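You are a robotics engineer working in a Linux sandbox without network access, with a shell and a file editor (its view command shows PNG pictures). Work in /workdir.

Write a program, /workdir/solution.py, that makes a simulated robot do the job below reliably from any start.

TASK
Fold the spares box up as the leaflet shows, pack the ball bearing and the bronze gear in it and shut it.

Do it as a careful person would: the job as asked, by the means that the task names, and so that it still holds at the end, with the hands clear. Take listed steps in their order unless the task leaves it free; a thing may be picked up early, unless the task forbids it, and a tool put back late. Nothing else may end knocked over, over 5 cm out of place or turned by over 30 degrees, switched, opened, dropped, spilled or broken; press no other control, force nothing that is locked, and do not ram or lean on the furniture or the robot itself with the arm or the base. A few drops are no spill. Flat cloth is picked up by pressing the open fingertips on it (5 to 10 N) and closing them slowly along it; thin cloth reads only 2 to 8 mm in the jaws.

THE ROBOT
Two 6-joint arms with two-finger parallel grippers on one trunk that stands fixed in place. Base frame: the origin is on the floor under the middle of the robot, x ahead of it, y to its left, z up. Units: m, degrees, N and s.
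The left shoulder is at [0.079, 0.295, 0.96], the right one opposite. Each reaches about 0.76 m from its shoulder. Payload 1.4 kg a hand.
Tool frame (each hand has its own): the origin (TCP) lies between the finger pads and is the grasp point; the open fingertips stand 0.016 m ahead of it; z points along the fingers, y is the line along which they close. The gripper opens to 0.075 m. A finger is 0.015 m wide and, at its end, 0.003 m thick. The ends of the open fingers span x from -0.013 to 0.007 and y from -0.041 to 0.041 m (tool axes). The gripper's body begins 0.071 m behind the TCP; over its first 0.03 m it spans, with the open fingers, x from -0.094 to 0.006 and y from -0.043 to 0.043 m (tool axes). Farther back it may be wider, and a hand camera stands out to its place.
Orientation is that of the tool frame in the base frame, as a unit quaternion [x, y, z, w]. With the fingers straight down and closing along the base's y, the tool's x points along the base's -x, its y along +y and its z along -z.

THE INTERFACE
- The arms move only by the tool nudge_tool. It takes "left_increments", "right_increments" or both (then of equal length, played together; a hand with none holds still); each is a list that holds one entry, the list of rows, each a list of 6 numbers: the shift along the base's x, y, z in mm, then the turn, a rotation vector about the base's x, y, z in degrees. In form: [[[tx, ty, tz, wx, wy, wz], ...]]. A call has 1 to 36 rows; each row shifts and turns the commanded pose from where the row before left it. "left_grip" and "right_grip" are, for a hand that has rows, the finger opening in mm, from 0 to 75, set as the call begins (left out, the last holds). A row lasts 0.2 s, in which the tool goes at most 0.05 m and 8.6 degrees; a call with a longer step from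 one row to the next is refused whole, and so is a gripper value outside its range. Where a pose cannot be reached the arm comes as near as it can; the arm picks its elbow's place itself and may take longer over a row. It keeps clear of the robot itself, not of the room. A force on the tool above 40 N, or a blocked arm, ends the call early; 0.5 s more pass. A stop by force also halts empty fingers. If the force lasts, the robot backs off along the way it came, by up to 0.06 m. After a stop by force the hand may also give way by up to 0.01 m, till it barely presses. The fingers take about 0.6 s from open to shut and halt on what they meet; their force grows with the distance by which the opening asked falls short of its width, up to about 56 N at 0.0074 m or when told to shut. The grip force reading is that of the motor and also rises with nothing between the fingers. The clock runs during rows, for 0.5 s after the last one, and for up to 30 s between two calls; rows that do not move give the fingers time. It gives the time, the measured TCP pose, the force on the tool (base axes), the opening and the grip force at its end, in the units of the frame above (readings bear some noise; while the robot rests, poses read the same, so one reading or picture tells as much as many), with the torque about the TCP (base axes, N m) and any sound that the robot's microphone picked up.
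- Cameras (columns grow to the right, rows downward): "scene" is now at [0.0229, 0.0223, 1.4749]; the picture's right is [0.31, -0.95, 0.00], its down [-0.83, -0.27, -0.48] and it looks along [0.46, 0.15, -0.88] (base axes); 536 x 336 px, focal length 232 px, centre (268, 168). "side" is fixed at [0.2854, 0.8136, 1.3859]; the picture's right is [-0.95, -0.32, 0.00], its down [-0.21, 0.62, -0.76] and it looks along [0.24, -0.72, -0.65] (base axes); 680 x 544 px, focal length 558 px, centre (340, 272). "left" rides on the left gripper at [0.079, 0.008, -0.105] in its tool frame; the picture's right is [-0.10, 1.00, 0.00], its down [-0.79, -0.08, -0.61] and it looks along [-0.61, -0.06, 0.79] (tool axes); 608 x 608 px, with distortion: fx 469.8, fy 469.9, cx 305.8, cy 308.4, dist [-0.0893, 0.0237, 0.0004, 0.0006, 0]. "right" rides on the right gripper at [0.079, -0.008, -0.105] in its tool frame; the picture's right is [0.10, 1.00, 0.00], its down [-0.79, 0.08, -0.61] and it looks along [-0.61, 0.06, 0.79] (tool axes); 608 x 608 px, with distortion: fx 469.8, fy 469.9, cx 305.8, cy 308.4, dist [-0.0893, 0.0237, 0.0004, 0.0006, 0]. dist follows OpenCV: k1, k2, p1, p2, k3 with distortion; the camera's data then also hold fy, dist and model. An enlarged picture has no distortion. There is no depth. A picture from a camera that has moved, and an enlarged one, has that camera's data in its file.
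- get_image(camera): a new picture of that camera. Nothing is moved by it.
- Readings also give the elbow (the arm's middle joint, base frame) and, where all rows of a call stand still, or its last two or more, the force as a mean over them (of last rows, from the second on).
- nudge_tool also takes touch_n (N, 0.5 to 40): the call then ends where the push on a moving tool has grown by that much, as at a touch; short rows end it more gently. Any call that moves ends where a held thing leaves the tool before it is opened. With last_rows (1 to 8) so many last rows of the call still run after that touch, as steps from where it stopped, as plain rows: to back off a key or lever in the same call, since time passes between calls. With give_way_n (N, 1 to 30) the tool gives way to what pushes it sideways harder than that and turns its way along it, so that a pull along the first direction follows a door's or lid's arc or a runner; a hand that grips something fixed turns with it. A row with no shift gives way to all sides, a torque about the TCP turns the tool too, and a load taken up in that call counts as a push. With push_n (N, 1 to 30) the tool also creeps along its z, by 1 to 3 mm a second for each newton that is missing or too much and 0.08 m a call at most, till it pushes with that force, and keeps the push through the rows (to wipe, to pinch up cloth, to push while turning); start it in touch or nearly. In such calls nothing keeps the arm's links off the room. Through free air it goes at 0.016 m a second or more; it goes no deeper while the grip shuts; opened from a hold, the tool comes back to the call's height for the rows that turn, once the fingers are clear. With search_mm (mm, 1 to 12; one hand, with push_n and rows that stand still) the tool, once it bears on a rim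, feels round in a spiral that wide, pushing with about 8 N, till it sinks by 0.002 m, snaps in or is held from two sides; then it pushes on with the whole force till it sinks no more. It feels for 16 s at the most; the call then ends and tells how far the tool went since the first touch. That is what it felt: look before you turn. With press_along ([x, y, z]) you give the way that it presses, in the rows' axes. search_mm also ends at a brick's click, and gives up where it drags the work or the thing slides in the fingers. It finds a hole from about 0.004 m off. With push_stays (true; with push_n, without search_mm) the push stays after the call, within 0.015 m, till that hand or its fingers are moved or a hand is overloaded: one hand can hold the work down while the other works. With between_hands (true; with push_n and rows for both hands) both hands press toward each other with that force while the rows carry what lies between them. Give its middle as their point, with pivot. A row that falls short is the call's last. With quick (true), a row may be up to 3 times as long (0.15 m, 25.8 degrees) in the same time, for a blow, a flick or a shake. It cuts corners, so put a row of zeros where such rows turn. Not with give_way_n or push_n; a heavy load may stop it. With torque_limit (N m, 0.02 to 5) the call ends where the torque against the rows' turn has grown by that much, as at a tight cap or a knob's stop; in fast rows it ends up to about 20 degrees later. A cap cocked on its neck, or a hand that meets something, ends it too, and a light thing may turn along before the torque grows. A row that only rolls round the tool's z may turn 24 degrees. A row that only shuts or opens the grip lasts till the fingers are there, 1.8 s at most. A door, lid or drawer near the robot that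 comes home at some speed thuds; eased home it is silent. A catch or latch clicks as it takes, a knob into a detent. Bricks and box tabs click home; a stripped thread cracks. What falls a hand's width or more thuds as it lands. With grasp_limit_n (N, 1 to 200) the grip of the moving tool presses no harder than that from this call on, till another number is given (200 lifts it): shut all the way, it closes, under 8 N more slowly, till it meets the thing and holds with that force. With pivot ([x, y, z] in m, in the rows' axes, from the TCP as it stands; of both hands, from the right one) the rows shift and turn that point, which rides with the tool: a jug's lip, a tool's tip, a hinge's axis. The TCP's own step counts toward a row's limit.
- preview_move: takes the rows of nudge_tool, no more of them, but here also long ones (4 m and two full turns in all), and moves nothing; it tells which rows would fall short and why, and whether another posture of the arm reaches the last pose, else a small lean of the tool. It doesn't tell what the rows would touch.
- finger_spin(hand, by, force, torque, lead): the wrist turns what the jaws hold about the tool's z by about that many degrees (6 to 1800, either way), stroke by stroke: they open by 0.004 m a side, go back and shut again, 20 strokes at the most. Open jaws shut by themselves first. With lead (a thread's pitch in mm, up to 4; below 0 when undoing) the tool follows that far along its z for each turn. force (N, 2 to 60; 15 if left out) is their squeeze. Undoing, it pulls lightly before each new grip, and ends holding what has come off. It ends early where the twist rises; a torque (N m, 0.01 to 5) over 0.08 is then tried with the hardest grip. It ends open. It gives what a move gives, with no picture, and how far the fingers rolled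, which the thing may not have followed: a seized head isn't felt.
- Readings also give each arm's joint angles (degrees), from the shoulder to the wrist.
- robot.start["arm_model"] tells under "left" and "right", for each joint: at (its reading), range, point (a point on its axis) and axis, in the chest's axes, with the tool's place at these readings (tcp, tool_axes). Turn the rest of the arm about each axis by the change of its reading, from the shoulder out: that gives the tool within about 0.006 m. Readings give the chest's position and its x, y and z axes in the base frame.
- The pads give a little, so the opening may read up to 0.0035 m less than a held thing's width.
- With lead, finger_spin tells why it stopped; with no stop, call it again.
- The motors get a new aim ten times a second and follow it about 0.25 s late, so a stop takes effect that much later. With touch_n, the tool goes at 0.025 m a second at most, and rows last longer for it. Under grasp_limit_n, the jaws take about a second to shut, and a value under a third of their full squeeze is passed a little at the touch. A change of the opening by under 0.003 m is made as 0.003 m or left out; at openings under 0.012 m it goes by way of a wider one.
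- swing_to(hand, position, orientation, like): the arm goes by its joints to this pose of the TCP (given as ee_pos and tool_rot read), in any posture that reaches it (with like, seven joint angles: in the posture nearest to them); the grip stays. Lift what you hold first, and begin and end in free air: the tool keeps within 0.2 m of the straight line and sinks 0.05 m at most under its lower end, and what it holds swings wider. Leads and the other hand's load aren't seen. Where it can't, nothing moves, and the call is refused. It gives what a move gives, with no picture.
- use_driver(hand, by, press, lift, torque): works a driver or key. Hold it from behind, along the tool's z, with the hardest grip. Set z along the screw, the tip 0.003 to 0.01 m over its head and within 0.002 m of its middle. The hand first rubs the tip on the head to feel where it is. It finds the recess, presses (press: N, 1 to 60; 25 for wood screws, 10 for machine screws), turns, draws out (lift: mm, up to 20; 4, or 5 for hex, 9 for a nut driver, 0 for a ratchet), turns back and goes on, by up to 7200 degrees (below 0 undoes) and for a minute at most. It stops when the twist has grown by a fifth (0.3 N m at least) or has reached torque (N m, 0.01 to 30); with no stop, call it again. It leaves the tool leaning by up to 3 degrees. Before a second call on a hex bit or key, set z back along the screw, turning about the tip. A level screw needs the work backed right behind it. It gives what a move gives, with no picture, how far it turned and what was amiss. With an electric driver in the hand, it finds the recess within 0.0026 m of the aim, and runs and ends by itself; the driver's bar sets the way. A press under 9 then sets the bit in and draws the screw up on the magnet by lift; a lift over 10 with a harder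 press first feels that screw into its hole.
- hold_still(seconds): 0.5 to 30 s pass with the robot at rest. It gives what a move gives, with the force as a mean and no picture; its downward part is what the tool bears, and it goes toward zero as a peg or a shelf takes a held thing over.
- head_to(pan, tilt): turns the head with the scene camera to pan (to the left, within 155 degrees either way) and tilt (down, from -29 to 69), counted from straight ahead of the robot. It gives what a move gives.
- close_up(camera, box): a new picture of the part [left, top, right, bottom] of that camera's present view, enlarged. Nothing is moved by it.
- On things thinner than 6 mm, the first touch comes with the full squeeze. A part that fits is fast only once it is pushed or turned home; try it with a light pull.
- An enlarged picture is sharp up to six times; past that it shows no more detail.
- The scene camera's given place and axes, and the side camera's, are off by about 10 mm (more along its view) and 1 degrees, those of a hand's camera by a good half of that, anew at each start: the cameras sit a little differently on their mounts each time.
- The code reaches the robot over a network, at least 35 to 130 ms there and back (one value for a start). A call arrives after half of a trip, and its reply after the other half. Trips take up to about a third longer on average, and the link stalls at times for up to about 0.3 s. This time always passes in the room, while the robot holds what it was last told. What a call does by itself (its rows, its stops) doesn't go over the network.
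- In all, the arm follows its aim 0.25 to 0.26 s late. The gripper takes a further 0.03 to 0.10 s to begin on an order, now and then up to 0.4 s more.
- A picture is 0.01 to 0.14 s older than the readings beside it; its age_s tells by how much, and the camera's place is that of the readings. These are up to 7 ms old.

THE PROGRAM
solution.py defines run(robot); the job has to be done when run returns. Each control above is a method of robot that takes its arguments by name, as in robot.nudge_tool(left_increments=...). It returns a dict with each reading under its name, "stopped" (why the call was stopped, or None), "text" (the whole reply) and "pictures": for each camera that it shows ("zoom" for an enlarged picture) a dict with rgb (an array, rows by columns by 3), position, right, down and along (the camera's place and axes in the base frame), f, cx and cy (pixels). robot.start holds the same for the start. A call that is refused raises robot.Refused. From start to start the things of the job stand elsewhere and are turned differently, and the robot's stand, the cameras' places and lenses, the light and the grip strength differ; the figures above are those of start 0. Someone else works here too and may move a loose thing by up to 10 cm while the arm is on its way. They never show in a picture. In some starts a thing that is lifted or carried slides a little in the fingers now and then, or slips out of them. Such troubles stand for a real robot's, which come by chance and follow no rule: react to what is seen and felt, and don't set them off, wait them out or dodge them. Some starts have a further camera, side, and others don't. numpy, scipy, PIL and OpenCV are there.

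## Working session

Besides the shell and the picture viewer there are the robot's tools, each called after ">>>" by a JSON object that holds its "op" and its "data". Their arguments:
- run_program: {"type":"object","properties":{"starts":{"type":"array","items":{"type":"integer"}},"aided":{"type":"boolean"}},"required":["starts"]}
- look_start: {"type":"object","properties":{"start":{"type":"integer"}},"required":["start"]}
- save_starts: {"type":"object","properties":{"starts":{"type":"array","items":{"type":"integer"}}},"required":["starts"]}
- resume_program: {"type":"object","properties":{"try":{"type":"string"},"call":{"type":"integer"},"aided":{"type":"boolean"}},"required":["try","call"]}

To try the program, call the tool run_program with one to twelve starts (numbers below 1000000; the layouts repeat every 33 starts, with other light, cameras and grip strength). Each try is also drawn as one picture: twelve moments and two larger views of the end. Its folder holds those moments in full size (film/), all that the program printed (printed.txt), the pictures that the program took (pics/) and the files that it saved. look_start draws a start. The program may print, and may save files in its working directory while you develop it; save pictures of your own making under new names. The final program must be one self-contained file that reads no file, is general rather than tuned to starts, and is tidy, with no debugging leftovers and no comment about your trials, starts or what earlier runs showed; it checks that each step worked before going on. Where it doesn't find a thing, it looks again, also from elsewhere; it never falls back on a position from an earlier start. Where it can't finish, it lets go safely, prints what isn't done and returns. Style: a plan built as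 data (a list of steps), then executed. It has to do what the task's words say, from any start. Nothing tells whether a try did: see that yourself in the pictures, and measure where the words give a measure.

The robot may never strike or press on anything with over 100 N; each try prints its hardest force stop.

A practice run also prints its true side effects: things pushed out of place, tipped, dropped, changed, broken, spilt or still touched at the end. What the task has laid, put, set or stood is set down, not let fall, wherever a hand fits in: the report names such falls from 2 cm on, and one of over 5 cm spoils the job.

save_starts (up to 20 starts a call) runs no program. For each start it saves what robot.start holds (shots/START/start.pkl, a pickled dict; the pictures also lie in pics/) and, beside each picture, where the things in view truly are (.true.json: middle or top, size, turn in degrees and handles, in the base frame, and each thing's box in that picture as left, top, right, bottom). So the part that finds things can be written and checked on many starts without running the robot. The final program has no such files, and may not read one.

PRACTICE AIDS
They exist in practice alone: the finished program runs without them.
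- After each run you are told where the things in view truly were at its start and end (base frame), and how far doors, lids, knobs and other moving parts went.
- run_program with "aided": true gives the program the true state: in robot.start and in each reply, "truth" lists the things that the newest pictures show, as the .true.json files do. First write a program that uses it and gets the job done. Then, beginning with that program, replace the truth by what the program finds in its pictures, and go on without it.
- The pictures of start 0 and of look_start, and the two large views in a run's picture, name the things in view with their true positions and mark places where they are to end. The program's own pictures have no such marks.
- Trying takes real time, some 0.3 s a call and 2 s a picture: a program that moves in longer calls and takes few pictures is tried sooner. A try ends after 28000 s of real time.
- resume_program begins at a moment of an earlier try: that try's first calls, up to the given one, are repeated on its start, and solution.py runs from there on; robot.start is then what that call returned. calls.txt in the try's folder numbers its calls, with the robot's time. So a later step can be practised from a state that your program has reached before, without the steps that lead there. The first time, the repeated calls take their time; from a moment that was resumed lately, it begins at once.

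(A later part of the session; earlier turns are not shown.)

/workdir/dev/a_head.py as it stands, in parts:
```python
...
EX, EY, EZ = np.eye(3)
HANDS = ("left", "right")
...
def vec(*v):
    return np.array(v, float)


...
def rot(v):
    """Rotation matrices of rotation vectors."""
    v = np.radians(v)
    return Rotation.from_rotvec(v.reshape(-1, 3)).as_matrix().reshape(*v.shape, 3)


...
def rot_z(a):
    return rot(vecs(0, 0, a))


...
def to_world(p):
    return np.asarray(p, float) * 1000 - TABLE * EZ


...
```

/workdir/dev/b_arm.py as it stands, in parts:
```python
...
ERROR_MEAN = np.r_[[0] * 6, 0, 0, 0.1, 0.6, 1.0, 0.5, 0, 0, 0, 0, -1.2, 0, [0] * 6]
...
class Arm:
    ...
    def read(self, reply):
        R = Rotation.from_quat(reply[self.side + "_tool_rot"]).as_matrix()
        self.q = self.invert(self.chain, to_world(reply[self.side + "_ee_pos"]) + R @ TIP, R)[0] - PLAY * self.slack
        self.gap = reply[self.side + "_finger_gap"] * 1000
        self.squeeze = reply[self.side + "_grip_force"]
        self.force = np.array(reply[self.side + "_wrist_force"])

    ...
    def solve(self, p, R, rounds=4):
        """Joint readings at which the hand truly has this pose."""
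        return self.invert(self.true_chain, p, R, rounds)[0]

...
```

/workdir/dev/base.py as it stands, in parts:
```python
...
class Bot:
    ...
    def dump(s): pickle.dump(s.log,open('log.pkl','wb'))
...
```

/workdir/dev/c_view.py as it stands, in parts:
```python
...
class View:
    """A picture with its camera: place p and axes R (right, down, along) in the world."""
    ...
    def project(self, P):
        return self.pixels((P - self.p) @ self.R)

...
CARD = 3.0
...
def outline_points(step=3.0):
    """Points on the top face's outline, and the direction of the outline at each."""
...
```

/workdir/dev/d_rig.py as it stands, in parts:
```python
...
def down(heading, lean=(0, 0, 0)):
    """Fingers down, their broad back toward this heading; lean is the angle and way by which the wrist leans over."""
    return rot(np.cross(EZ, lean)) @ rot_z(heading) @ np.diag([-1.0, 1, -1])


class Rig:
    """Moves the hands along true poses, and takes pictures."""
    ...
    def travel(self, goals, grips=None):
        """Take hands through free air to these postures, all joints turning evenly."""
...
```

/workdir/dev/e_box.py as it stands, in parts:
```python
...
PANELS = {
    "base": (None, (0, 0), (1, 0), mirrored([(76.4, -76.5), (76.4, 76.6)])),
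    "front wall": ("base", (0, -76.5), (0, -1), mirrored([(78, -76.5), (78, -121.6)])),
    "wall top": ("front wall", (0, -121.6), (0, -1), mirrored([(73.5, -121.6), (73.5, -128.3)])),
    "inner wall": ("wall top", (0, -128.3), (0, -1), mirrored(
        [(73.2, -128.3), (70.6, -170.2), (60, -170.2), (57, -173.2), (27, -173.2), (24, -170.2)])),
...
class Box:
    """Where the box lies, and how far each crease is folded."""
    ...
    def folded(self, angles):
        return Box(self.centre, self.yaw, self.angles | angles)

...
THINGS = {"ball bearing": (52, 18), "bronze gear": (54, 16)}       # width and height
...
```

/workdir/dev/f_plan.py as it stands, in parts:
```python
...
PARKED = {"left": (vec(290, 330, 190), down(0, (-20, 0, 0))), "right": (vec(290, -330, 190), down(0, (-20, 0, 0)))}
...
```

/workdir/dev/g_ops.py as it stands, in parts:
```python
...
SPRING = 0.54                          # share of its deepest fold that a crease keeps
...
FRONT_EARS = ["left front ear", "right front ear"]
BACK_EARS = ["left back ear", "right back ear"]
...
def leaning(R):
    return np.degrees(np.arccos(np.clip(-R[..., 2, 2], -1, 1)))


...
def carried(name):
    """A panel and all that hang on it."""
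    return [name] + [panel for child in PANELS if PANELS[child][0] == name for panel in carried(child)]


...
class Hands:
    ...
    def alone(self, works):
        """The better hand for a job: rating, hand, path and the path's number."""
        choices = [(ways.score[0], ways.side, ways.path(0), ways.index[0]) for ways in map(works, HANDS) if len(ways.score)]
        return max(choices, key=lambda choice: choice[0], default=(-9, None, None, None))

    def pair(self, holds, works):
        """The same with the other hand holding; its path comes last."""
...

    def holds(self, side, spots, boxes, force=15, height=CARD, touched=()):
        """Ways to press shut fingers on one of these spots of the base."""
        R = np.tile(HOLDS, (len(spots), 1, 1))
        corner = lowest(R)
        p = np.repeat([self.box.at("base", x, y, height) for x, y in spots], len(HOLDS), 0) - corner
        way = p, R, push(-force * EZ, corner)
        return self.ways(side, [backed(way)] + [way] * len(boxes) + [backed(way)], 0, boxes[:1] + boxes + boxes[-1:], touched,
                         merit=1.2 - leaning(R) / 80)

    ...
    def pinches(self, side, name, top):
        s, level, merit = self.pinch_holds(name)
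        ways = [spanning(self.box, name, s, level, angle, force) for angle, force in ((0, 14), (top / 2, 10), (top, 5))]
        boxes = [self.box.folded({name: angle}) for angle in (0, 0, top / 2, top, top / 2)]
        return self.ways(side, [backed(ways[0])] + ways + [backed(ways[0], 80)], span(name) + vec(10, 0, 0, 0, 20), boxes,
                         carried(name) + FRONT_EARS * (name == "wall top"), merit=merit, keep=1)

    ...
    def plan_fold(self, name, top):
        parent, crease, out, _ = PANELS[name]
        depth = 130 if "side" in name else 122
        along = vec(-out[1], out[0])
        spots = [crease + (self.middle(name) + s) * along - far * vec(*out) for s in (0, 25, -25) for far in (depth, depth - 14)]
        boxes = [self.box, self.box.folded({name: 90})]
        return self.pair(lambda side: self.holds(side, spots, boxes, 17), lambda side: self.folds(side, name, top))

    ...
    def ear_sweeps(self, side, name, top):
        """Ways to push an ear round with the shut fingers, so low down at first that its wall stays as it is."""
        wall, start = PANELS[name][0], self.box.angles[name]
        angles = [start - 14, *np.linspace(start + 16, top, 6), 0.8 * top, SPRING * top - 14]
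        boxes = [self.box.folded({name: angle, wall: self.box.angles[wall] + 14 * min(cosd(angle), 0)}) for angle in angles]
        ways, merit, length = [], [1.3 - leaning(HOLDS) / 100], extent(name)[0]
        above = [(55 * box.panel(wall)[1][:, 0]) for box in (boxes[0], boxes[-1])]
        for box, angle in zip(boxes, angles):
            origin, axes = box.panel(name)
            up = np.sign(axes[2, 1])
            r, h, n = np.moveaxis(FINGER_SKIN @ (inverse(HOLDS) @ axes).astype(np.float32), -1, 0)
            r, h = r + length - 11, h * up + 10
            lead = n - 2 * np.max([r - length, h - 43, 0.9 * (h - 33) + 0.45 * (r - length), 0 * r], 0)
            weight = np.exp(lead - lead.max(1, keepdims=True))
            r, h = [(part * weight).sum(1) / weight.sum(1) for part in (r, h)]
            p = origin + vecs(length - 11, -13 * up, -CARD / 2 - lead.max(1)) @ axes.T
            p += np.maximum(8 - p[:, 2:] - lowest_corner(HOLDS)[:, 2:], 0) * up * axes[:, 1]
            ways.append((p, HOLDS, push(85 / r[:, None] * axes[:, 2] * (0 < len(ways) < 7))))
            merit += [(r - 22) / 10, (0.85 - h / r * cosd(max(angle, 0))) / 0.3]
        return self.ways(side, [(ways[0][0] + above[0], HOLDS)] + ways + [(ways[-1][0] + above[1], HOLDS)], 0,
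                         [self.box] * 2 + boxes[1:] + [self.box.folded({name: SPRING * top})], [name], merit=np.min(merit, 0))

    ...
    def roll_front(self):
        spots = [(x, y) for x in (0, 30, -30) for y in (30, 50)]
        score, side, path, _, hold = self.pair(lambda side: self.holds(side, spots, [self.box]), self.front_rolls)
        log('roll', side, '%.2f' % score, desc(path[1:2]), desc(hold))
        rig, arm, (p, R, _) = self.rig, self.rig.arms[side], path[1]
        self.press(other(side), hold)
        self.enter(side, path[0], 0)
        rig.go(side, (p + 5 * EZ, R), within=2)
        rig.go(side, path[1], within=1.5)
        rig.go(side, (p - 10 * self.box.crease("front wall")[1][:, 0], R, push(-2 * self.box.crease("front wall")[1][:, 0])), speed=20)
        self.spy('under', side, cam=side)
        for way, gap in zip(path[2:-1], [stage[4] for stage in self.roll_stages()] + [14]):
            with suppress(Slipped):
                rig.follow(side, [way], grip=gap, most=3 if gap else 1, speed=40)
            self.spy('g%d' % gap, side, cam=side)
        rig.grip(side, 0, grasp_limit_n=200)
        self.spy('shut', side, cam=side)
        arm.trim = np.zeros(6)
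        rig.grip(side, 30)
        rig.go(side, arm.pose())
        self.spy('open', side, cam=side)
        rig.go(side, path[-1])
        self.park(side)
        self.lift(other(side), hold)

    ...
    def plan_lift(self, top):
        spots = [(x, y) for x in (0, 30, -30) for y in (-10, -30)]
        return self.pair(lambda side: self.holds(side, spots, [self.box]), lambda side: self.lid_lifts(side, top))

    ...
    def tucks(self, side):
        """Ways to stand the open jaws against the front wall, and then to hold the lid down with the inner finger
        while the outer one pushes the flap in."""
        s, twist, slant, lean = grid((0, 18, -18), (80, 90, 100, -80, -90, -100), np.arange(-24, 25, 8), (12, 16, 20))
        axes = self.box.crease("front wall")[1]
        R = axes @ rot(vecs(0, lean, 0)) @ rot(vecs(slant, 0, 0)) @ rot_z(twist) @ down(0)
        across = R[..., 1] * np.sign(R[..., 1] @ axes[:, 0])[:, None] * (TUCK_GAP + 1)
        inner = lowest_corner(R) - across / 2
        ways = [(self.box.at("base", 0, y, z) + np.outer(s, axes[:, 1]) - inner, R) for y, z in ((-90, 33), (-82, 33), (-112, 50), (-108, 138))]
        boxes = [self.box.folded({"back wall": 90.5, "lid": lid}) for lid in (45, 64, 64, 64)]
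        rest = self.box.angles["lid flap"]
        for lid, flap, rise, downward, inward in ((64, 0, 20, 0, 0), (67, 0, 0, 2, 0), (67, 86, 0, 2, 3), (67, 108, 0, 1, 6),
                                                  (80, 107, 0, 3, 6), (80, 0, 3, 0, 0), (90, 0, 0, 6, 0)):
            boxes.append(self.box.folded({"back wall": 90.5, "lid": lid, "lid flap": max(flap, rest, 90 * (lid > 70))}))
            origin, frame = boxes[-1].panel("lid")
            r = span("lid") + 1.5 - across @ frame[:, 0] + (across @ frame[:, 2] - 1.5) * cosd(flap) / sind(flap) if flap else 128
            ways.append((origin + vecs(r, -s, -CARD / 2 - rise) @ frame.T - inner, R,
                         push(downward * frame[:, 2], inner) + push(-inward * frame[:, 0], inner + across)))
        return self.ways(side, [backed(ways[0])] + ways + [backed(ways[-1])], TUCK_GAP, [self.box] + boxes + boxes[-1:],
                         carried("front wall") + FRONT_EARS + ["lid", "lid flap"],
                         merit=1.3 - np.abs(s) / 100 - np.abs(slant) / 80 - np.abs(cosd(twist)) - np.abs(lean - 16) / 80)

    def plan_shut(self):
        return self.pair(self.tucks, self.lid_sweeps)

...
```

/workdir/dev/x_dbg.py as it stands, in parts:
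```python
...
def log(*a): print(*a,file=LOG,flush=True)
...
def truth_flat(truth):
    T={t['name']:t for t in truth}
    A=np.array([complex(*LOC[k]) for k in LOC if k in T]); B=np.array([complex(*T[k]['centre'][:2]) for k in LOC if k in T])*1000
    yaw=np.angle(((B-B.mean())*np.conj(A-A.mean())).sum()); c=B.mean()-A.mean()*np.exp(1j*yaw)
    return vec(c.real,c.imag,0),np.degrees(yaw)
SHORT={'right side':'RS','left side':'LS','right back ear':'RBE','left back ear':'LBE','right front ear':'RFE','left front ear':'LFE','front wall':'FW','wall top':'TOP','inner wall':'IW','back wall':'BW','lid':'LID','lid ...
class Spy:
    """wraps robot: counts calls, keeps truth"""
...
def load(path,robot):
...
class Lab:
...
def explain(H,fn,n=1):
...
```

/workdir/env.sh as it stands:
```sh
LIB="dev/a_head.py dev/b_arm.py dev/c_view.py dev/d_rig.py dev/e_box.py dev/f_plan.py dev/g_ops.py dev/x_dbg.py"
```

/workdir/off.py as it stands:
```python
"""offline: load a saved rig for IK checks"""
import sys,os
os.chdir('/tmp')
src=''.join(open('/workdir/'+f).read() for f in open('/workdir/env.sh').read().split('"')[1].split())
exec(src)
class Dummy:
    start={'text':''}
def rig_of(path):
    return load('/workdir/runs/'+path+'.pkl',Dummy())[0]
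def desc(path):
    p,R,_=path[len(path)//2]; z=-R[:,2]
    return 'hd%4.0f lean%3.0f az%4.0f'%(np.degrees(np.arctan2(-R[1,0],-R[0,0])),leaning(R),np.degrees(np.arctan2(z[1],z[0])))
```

View /tmp/m.png

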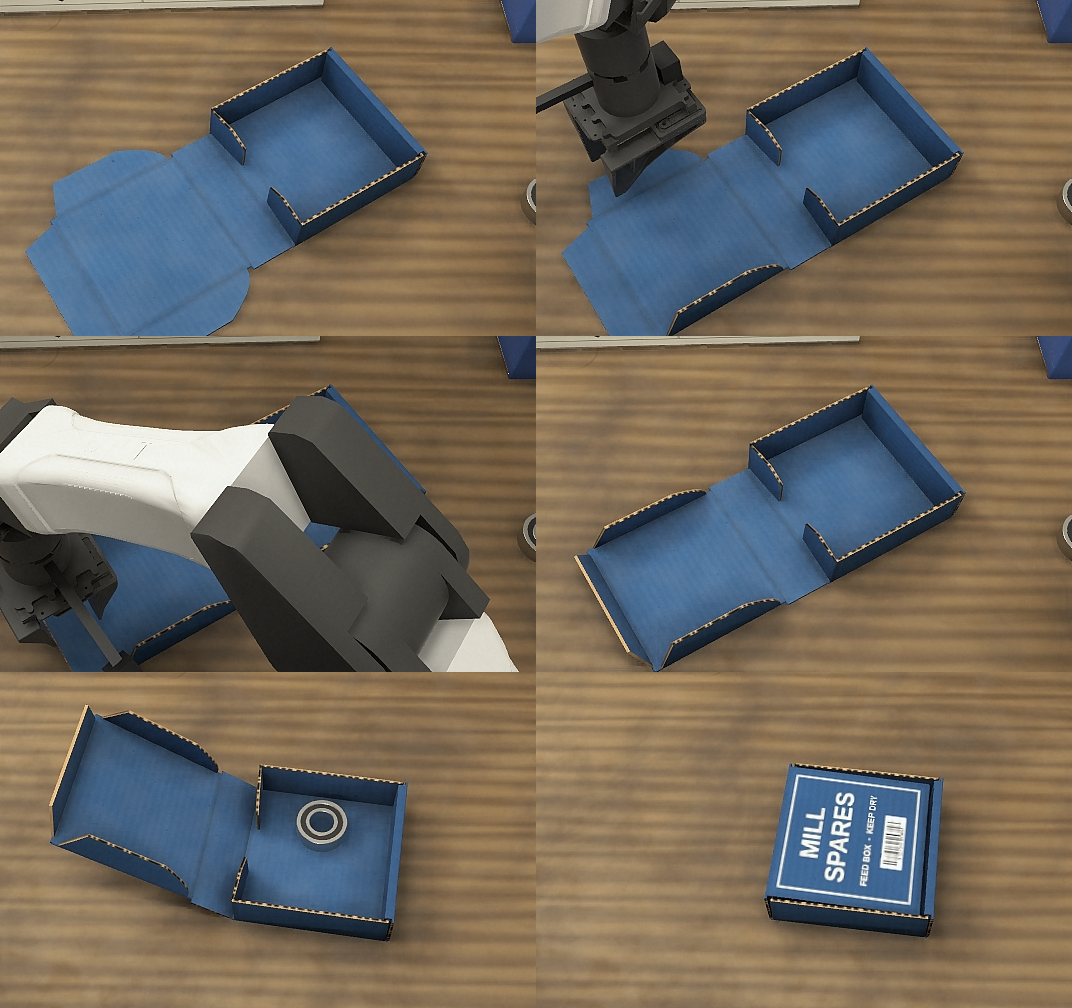

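```bash
cd /workdir; python3 - <<'E'
s=open('dev/g_ops.py').read()
s=s.replace("((64, 0, 20, 0, 0), (67, 0, 0, 2, 0), (67, 86, 0, 2, 3), (67, 108, 0, 1, 6),\n                                                  (80, 107, 0, 3, 6)","((64, 0, 20, 0, 0), (67, 0, 0, 1, 0), (67, 86, 0, 1, 2), (67, 108, 0, 1, 4.5),\n                                                  (80, 107, 0, 3, 4.5)")
open('dev/g_ops.py','w').write(s)
E
cp -r dev /tmp/dev_map; cat > /tmp/map.py <<'E'
import os; os.environ['OMP_NUM_THREADS']='1'; os.environ['OPENBLAS_NUM_THREADS']='1'
exec(open('/workdir/off.py').read())
L=Lab(Dummy(),'079_start6/packed'); H=Hands(L.rig,L.box); H.back_x=2000
for a in L.rig.arms.values(): a.error=ERROR_MEAN.copy()
S={'right side':88,'left side':88}; IW={'front wall':9,'wall top':10,'inner wall':9}
E4={n:92 for n in FRONT_EARS+BACK_EARS}; T=S|E4|{'front wall':90,'wall top':92,'inner wall':87}
W=T|{'left lid wing':95,'right lid wing':95}; F=W|{'lid flap':63}
def pinch(n):
    for roll in (52,44,38,33,28,24):
        sc=H.alone(lambda side:H.pinches(side,n,roll))[0]
        if sc>0.5: return roll/40
    return 0
def ear(name):
    y=np.sign(PANELS[name][1][1]); spots=[(x,-y*far) for x in (0,40,-40) for far in (40,100)]
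    return H.pair(lambda side:H.holds(side,spots,[H.box]),lambda side:H.ear_sweeps(side,name,145))[0]
def roll():
    spots=[(x,y) for x in (0,30,-30) for y in (30,50)]
    return H.pair(lambda side:H.holds(side,spots,[H.box]),H.front_rolls)[0]
G={'T':[('pR',{},lambda:pinch('right side')),('pL',{},lambda:pinch('left side')),('pI',S,lambda:pinch('inner wall')),
  ('fR',{'right side':20},lambda:H.plan_fold('right side',147)[0]),('fL',{'right side':88,'left side':20},lambda:H.plan_fold('left side',147)[0]),
  ('ro',S|IW|E4,roll)]+[(SHORT[n],S|IW,lambda n=n:ear(n)) for n in FRONT_EARS+BACK_EARS],
 'L':[('pRW',T,lambda:pinch('right lid wing')),('pLW',T,lambda:pinch('left lid wing')),('pF',W,lambda:pinch('lid flap')),
  ('fRW',T|{'right lid wing':22},lambda:H.plan_fold('right lid wing',160)[0]),('fLW',T|{'right lid wing':95,'left lid wing':22},lambda:H.plan_fold('left lid wing',160)[0]),
  ('fF',W|{'lid flap':22},lambda:H.plan_fold('lid flap',110)[0])],
 'S':[('li',F,lambda:H.plan_lift(64)[0]),('sh',F|{'back wall':32},lambda:H.plan_shut()[0])]}
out=open('/tmp/map_%s.txt'%sys.argv[1],'a')
for g in sys.argv[1]:
  for x in (410,350,470,530):
    for yaw in (0,25,-25,50,-50,80,-80):
      for y in (0,70,-70):
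        c=vec(x,y,0)-(rot_z(yaw)@vec(0,193,0) if g=='L' else 0); o=[]
        for k,(tag,ang,fn) in enumerate(G[g]):
            H.box=Box(c,yaw,ang)
            try: sc=fn()
            except Exception as e: sc=-8
            o.append(sc)
        print(g,x,y,yaw,' '.join('%s %.2f'%(t[0],s) for t,s in zip(G[g],o)),file=out,flush=True)
E
rm -f /tmp/map_*.txt; (nohup nice python3 /tmp/map.py T > /tmp/mapT.log 2>&1 &); (nohup nice python3 /tmp/map.py LS > /tmp/mapL.log 2>&1 &); sleep 45; cat /tmp/map_*.txt /tmp/map?.log; python3 -c "
import pickle
for f in ('s0922','s1320'): print(pickle.load(open('/workdir/runs/079_start6/%s.pkl'%f,'rb'))[0])"; cat mk.sh L2 M
```

```text
L 410 0 0 pRW 0.00 pLW 0.82 pF 0.95 fRW 0.99 fLW 1.00 fF 1.18
L 410 70 0 pRW 1.30 pLW 0.95 pF 1.10 fRW 0.92 fLW 0.87 fF 1.18
L 410 -70 0 pRW 0.00 pLW 0.95 pF 1.10 fRW 0.87 fLW 0.87 fF 1.18
L 410 0 25 pRW 1.30 pLW 1.30 pF 1.10 fRW 0.97 fLW 1.02 fF 1.18
L 410 70 25 pRW 1.30 pLW 1.30 pF 0.95 fRW 1.02 fLW 0.96 fF 1.02
L 410 -70 25 pRW 0.00 pLW 1.10 pF 1.10 fRW 1.02 fLW 1.02 fF 1.18
L 410 0 -25 pRW 1.30 pLW 1.10 pF 1.10 fRW 1.02 fLW 0.92 fF 1.02
L 410 70 -25 pRW 0.00 pLW 0.82 pF 1.10 fRW 1.02 fLW 1.02 fF 1.02
L 410 -70 -25 pRW 1.30 pLW 1.10 pF 0.95 fRW 1.02 fLW 0.98 fF 1.18
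L 410 0 50 pRW 1.30 pLW 1.30 pF 1.10 fRW 1.02 fLW 1.02 fF 1.02
L 410 70 50 pRW 1.30 pLW 1.30 pF 1.10 fRW 0.94 fLW 1.02 fF 1.02
L 410 -70 50 pRW 1.30 pLW 1.30 pF 1.10 fRW 1.02 fLW 1.02 fF 1.03
L 410 0 -50 pRW 1.30 pLW 1.30 pF 1.10 fRW 1.02 fLW 1.02 fF 1.02
T 410 0 0 pR 0.00 pL 0.82 pI 1.10 fR 0.71 fL 0.87 ro 1.04 LFE 0.08 RFE -0.01 LBE 1.08 RBE 0.96
T 410 70 0 pR 0.00 pL 0.95 pI 0.82 fR 1.02 fL 0.86 ro 0.91 LFE 0.08 RFE -0.01 LBE 1.08 RBE 0.96
T 410 -70 0 pR 0.00 pL 0.95 pI 1.30 fR 0.92 fL 0.86 ro 0.21 LFE 0.08 RFE -0.01 LBE 1.08 RBE 0.96
T 410 0 25 pR 1.30 pL 1.10 pI 1.30 fR 0.90 fL 1.02 ro -0.11 LFE 0.08 RFE -0.03 LBE 0.80 RBE 0.96
T 410 70 25 pR 1.30 pL 1.30 pI 1.30 fR 1.02 fL 0.87 ro -0.58 LFE 0.08 RFE -0.06 LBE 0.89 RBE 0.96
T 410 -70 25 pR 0.00 pL 1.10 pI 1.30 fR 1.02 fL 1.02 ro 0.47 LFE 0.08 RFE -0.01 LBE 0.80 RBE 0.96
T 410 0 -25 pR 1.30 pL 1.10 pI 0.95 fR 0.90 fL 1.02 ro 0.96 LFE -0.03 RFE -0.02 LBE 1.08 RBE 0.80
T 410 70 -25 pR 0.00 pL 1.10 pI 1.30 fR 0.98 fL 1.02 ro 1.02 LFE -0.10 RFE -0.07 LBE 1.08 RBE 0.80
{'position': array([ 0.0295, -0.0022,  1.4777]), 'right': array([-0.0301, -0.9995,  0.    ]), 'down': array([-0.8572,  0.0258, -0.5144]), 'along': array([ 0.5142, -0.0155, -0.8576]), 'f': 832.4, 'cx': 174.0, 'cy': 175.0, 'age_s': 0.025}
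{'position': array([ 0.0295, -0.0022,  1.4777]), 'right': array([-0.0301, -0.9995,  0.    ]), 'down': array([-0.8572,  0.0258, -0.5144]), 'along': array([ 0.5142, -0.0155, -0.8576]), 'f': 811.7, 'cx': 300.2, 'cy': 145.9, 'age_s': 0.02}
#!/bin/bash
cd /workdir; cat "$@" > solution.py; python3 -m py_compile solution.py
#!/bin/bash
# latest log without the tray's angles
d=${1:-$(ls -d /workdir/runs/* | tail -1)}; [ -d "$d" ] || d=/workdir/runs/$1
cut -c1-400 $d/log.txt | sed -E 's/RS [0-9]+\?? LS [0-9]+\?? RBE [0-9]+\?? LBE [0-9]+\?? RFE [0-9]+\?? LFE [0-9]+\?? FW [0-9]+\?? TOP [0-9]+\?? IW [0-9]+\??//'
#!/bin/bash
# M cols scale idx... : montage of hNN pictures of the latest run
d=$(ls -d /workdir/runs/* | tail -1); c=$1; s=$2; shift 2; python3 /workdir/mont.py /tmp/m.png $c $s $(for i in "$@"; do printf "$d/h%02d.png " $i; done)
```

```bash
cd /workdir; grep -h "^ear\|^roll\|^pinch\|^seat\|upright\|stroke" runs/07[0-4]_start6/log.txt | cut -c1-170 | tail -22; sed -e '/^out=open/,$d' /tmp/map.py > /tmp/mapl.py; cat > /tmp/o4.py <<'E'
exec(open('/tmp/mapl.py').read())
H.box=Box((410,70),25,S|IW|E4)
print(explain(H,roll))
E
python3 /tmp/o4.py | cut -c1-200 | head -70
```

```text
601 1531 stroke box [420, 60, 2] 16.0 RS 84 LS 86 RBE -6? LBE -10 RFE -6 LFE -10 TOP 1 IW 12
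625 1561 stroke box [420, 60, 2] 16.0 RS 84 LS 86 RBE -6? LBE -10 RFE -6 LFE -10 TOP 1 IW 15
ear left front ear right 1.09 hd -45 lean 12 az-120 hd -15 lean  0 az-180
ear right front ear right 0.84 hd -18 lean 36 az-120 hd  30 lean  0 az-180
ear left back ear left 0.81 hd  72 lean 24 az 120 hd -45 lean  0 az-180
ear left front ear right 1.09 hd -45 lean 12 az-120 hd  30 lean  0 az-180
ear right front ear right 0.84 hd -18 lean 36 az-120 hd -15 lean  0 az-180
ear left back ear left 0.81 hd  72 lean 24 az 120 hd -45 lean  0 az-180
ear left back ear left 0.81 hd  72 lean 24 az 120 hd -45 lean  0 az-180
ear left front ear right 1.09 hd -45 lean 12 az-120 hd  30 lean  0 az-180
ear right front ear right 0.84 hd -18 lean 36 az-120 hd -15 lean  0 az-180
ear left back ear left 0.95 hd  54 lean 36 az  90 hd -60 lean  0 az-180
ear right back ear left 0.96 hd -39 lean 36 az  90 hd -60 lean  0 az-180
759 1896 *upright box [421, 60, 1] 16.0 RS 85? LS 86 RBE 97 LBE 94 RFE 90? LFE 92 TOP 1? IW 15
== saved upright at call 759
roll right 0.52 hd  13 lean 23 az -90 hd  30 lean 12 az 120
roll right 0.67 hd  13 lean 23 az -91 hd  30 lean 12 az 120
roll right 0.69 hd  13 lean 23 az -90 hd  30 lean 12 az 120
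roll right 0.69 hd  13 lean 23 az -90 hd  30 lean 12 az 120
pinch lid flap right 52 0.84 hd  30 lean  9 az-179
925 2093 stroke box [492, -166, 1] 30.0 RS 88 LS 89 RBE 96 LBE 93 RFE 90 LFE 90? FW 90 TOP 77 IW 102
947 2122 stroke box [493, -167, 1] 30.0 RS 88 LS 89 RBE 96 LBE 93 RFE 90 LFE 90? FW 90 TOP 77 IW 101 FLAP 22
left 0 [] []
merit 0.85 1.25 margin -14.36364423200908 hd  22 lean 19 az-104
   0 q [ 44.  81.  14. 102. 108.  69.] table 99(8) room 117(11) fin 78 | f12 b65 r125(12)
   1 q [ 43.  87.  14.  96. 109.  68.] table 47(8) room 101(20) fin 26 | f12 b25 r74(12) | f-6 b24 r76(12)
   2 q [ 42.  83.  14.  97. 108.  67.] table 76(8) room 115(20) fin 55 | f12 b46 r99(12) | f9 b30 r96(12)
   3 q [ 41.  81.  14.  96. 107.  66.] table 90(8) room 124(20) fin 68 | f12 b59 r113(12) | f12 b20 r87(12)
   4 q [ 40.  80.  14.  95. 107.  65.] table 98(8) room 129(20) fin 74 | f12 b66 r120(11) | f3 b26 r80(12)
   5 q [ 40.  80.  14.  95. 107.  64.] table 102(8) room 132(20) fin 75 | f12 b68 r121(11) | f-1 b33 r83(12)
   6 q [ 39.  80.  14.  95. 107.  63.] table 102(8) room 135(20) fin 75 | f12 b75 r119(11) | f3 b44 r96(11)
   7 q [ 38.  80.  14.  94. 107.  63.] table 98(8) room 134(20) fin 71 | f12 b77 r115(11) | f-2 b49 r101(11)
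   8 q [ 38.  81.  14.  94. 107.  62.] table 91(8) room 132(20) fin 64 | f12 b78 r107(11) | f-0 b56 r104(11)
   9 q [ 38.  82.  14.  93. 107.  62.] table 83(8) room 130(20) fin 56 | f12 b78 r99(11) | f1 b50 r97(11)
   10 q [ 38.  83.  14.  92. 107.  62.] table 74(8) room 127(20) fin 47 | f12 b70 r90(11) | f4 b44 r90(11)
   11 q [ 37.  74.  34.  78. 106.  62.] table 67(8) room 150(20) fin 42 | f12 b64 r84(11) | f0 b39 r83(11)
   12 q [ 37.  64.  53.  62. 103.  61.] table 61(8) room 163(11) fin 38 | f12 b58 r78(11) | f-0 b34 r77(11)
   13 q [ 36.  59.  64.  51. 100.  61.] table 56(8) room 158(11) fin 35 | f12 b54 r74(11) | f2 b31 r74(11)
   14 q [ 37.  54.  59.  62. 100.  61.] table 125(8) room 160(11) fin 104 | f12 b91 r143(11)
right 6 [1.1 1.  1. ] [[1.1 1.1 1.3 1.3]]
hd  23 lean 16 az -87
   0 q [17. 60. 50. 68. 67. -6.] table 121(8) room 209(20) fin 102 | f12 b122 r175(12)
   1 q [18. 65. 56. 56. 67. -5.] table 53(8) room 193(20) fin 34 | f12 b73 r161(11) | f10 b54 r107(12)
   2 q [22. 61. 56. 58. 69. -0.] table 86(8) room 200(20) fin 67 | f12 b90 r156(11) | f3 b53 r106(12)
   3 q [26. 59. 56. 59. 72.  3.] table 99(8) room 201(20) fin 80 | f12 b93 r151(11) | f3 b50 r103(12)
   4 q [28. 59. 55. 60. 75.  5.] table 106(8) room 198(11) fin 84 | f12 b94 r149(11) | f4 b49 r104(12)
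   5 q [29. 59. 54. 60. 75.  6.] table 108(8) room 194(11) fin 83 | f12 b92 r145(11) | f4 b52 r111(11)
   6 q [32. 60. 53. 60. 75.  9.] table 105(8) room 185(11) fin 80 | f12 b83 r135(11) | f4 b58 r116(11)
   7 q [32. 60. 53. 59. 75.  9.] table 100(8) room 182(11) fin 75 | f12 b77 r129(11) | f3 b62 r120(11)
   8 q [33. 61. 54. 57. 75. 10.] table 91(8) room 178(11) fin 66 | f12 b74 r120(11) | f2 b65 r116(11)
   9 q [33. 62. 55. 56. 75. 10.] table 82(8) room 176(11) fin 57 | f12 b73 r111(11) | f2 b58 r109(11)
   10 q [33. 62. 56. 54. 75. 10.] table 74(8) room 175(11) fin 49 | f12 b67 r103(11) | f3 b52 r102(11)
   11 q [35. 63. 55. 54. 78. 11.] table 66(8) room 170(11) fin 44 | f12 b58 r94(11) | f1 b44 r94(11)
   12 q [37. 65. 53. 55. 85. 12.] table 60(8) room 164(11) fin 39 | f12 b52 r89(11) | f0 b39 r88(11)
   13 q [38. 66. 52. 57. 91. 13.] table 54(8) room 161(11) fin 36 | f12 b47 r84(11) | f2 b34 r84(11)
   14 q [38. 61. 45. 68. 91. 13.] table 124(8) room 170(11) fin 106 | f12 b101 r153(11)
left 150 [1.2 1.2 1.2] [[1.2 1.3 1.3 1.3]]
hd  -0 lean  0 az-180
   0 q [28. 43. 82. 56. 89. 28.] table 111(8) room 137(11) fin 95 | f12 b98 r150(11)
   1 q [28. 50. 86. 44. 89. 28.] table 41(8) room 122(11) fin 25 | f12 b28 r80(11)
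   2 q [28. 43. 82. 56. 89. 28.] table 111(8) room 137(11) fin 95 | f12 b98 r150(11)
-0.5819015502929688
```

```bash
cd /workdir; pkill -f "map.py T"; python3 - <<'E'
s=open('dev/g_ops.py').read()
s=s.replace('''    def holds(self, side, spots, boxes, force=15, height=CARD, touched=()):
        """Ways to press shut fingers on one of these spots of the base."""''','''    def holds(self, side, spots, boxes, force=15, height=CARD, touched=(), lean=0):
        """Ways to press shut fingers on one of these spots of the base, best with this lean toward the lid."""''')
s=s.replace('''boxes[:1] + boxes + boxes[-1:], touched,
                         merit=1.2 - leaning(R) / 80)''','''boxes[:1] + boxes + boxes[-1:], touched,
                         merit=1.2 - leaning(rot(lean * rot_z(self.box.yaw)[:, 0]) @ R) / 80)''')
s=s.replace("self.pair(lambda side: self.holds(side, spots, [self.box]), self.front_rolls)","self.pair(lambda side: self.holds(side, spots, [self.box], lean=20), self.front_rolls)")
s=s.replace("[self.box.folded({name: SPRING * top})], [name], merit=np.min(merit, 0))","[self.box.folded({name: SPRING * top})], [name] + carried(\"front wall\"),\n                         merit=np.min(merit, 0))")
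open('dev/g_ops.py','w').write(s)
s=open('/tmp/map.py').read()
s=s.replace("IW={'front wall':9,'wall top':10,'inner wall':9}","IW={'front wall':0,'wall top':1,'inner wall':16}").replace("H.holds(side,spots,[H.box]),H.front_rolls","H.holds(side,spots,[H.box],lean=20),H.front_rolls")
open('/tmp/map.py','w').write(s)
E
rm /tmp/map_T.txt; (nohup nice python3 /tmp/map.py T > /tmp/mapT.log 2>&1 &)
cat > dev/k1.py <<'E'
DEBUG=0
def run(robot):
    robot=Spy(robot); rig=Rig(robot); H=Hands(rig,None); out={'start':{k:v for k,v in robot.start.items()}}
    rig.travel({h:rig.arms[h].solve(*PARKED[h]) for h in HANDS})
    r=robot.head_to(pan=0,tilt=60); log(r['text'][:1500]); log(list(r.get('pictures',{})))
    def take(tag,r):
        p=list(r['pictures'].values())[0]; out[tag]=p; log(tag,p['rgb'].shape,p['f'],p['cx'],p['cy'],p['position'],p['along']); return View(p)
    v=take('scene',robot.get_image(camera='scene'))
    c,yaw=truth_flat(robot.start['truth']); out['truth']=c,yaw,dict(robot.T)
    def zoom(tag,P,margin,aspect=True):
        uv=v.project(P); lo,hi=uv.min(0)-margin,uv.max(0)+margin
        lo=np.maximum(lo,0); hi=np.minimum(hi,v.rgb.shape[1::-1]); log(lo,hi)
        take(tag,robot.close_up(camera='scene',box=[int(lo[0]),int(lo[1]),int(hi[0]),int(hi[1])]))
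    P,W=outline_points(); P=c+P@rot_z(yaw).T
    zoom('blank',P,6)
    zoom('right',np.array([[230,80,0],[230,-480,0],[700,80,0],[700,-480,0.]]),0)
    for n in THINGS: zoom(n,to_world(robot.T[n]['centre'])[None],25)
    a=rig.arms['right']
    for n in THINGS:
        p=to_world(robot.T[n]['centre'])*[1,1,0]+70*EZ
        try:
            rig.travel({'right':a.solve(p,down(0,(-12,0,0)))}); r=robot.get_image(camera='right'); take('hand '+n,r)
        except Failed as e: log(e)
    r=robot.get_image(camera='scene'); out['truth2']=dict(robot.T)
    pickle.dump(out,open('data.pkl','wb'))
E
. ./env.sh; ./mk.sh $LIB dev/k1.py
```

```text
(no output)
```

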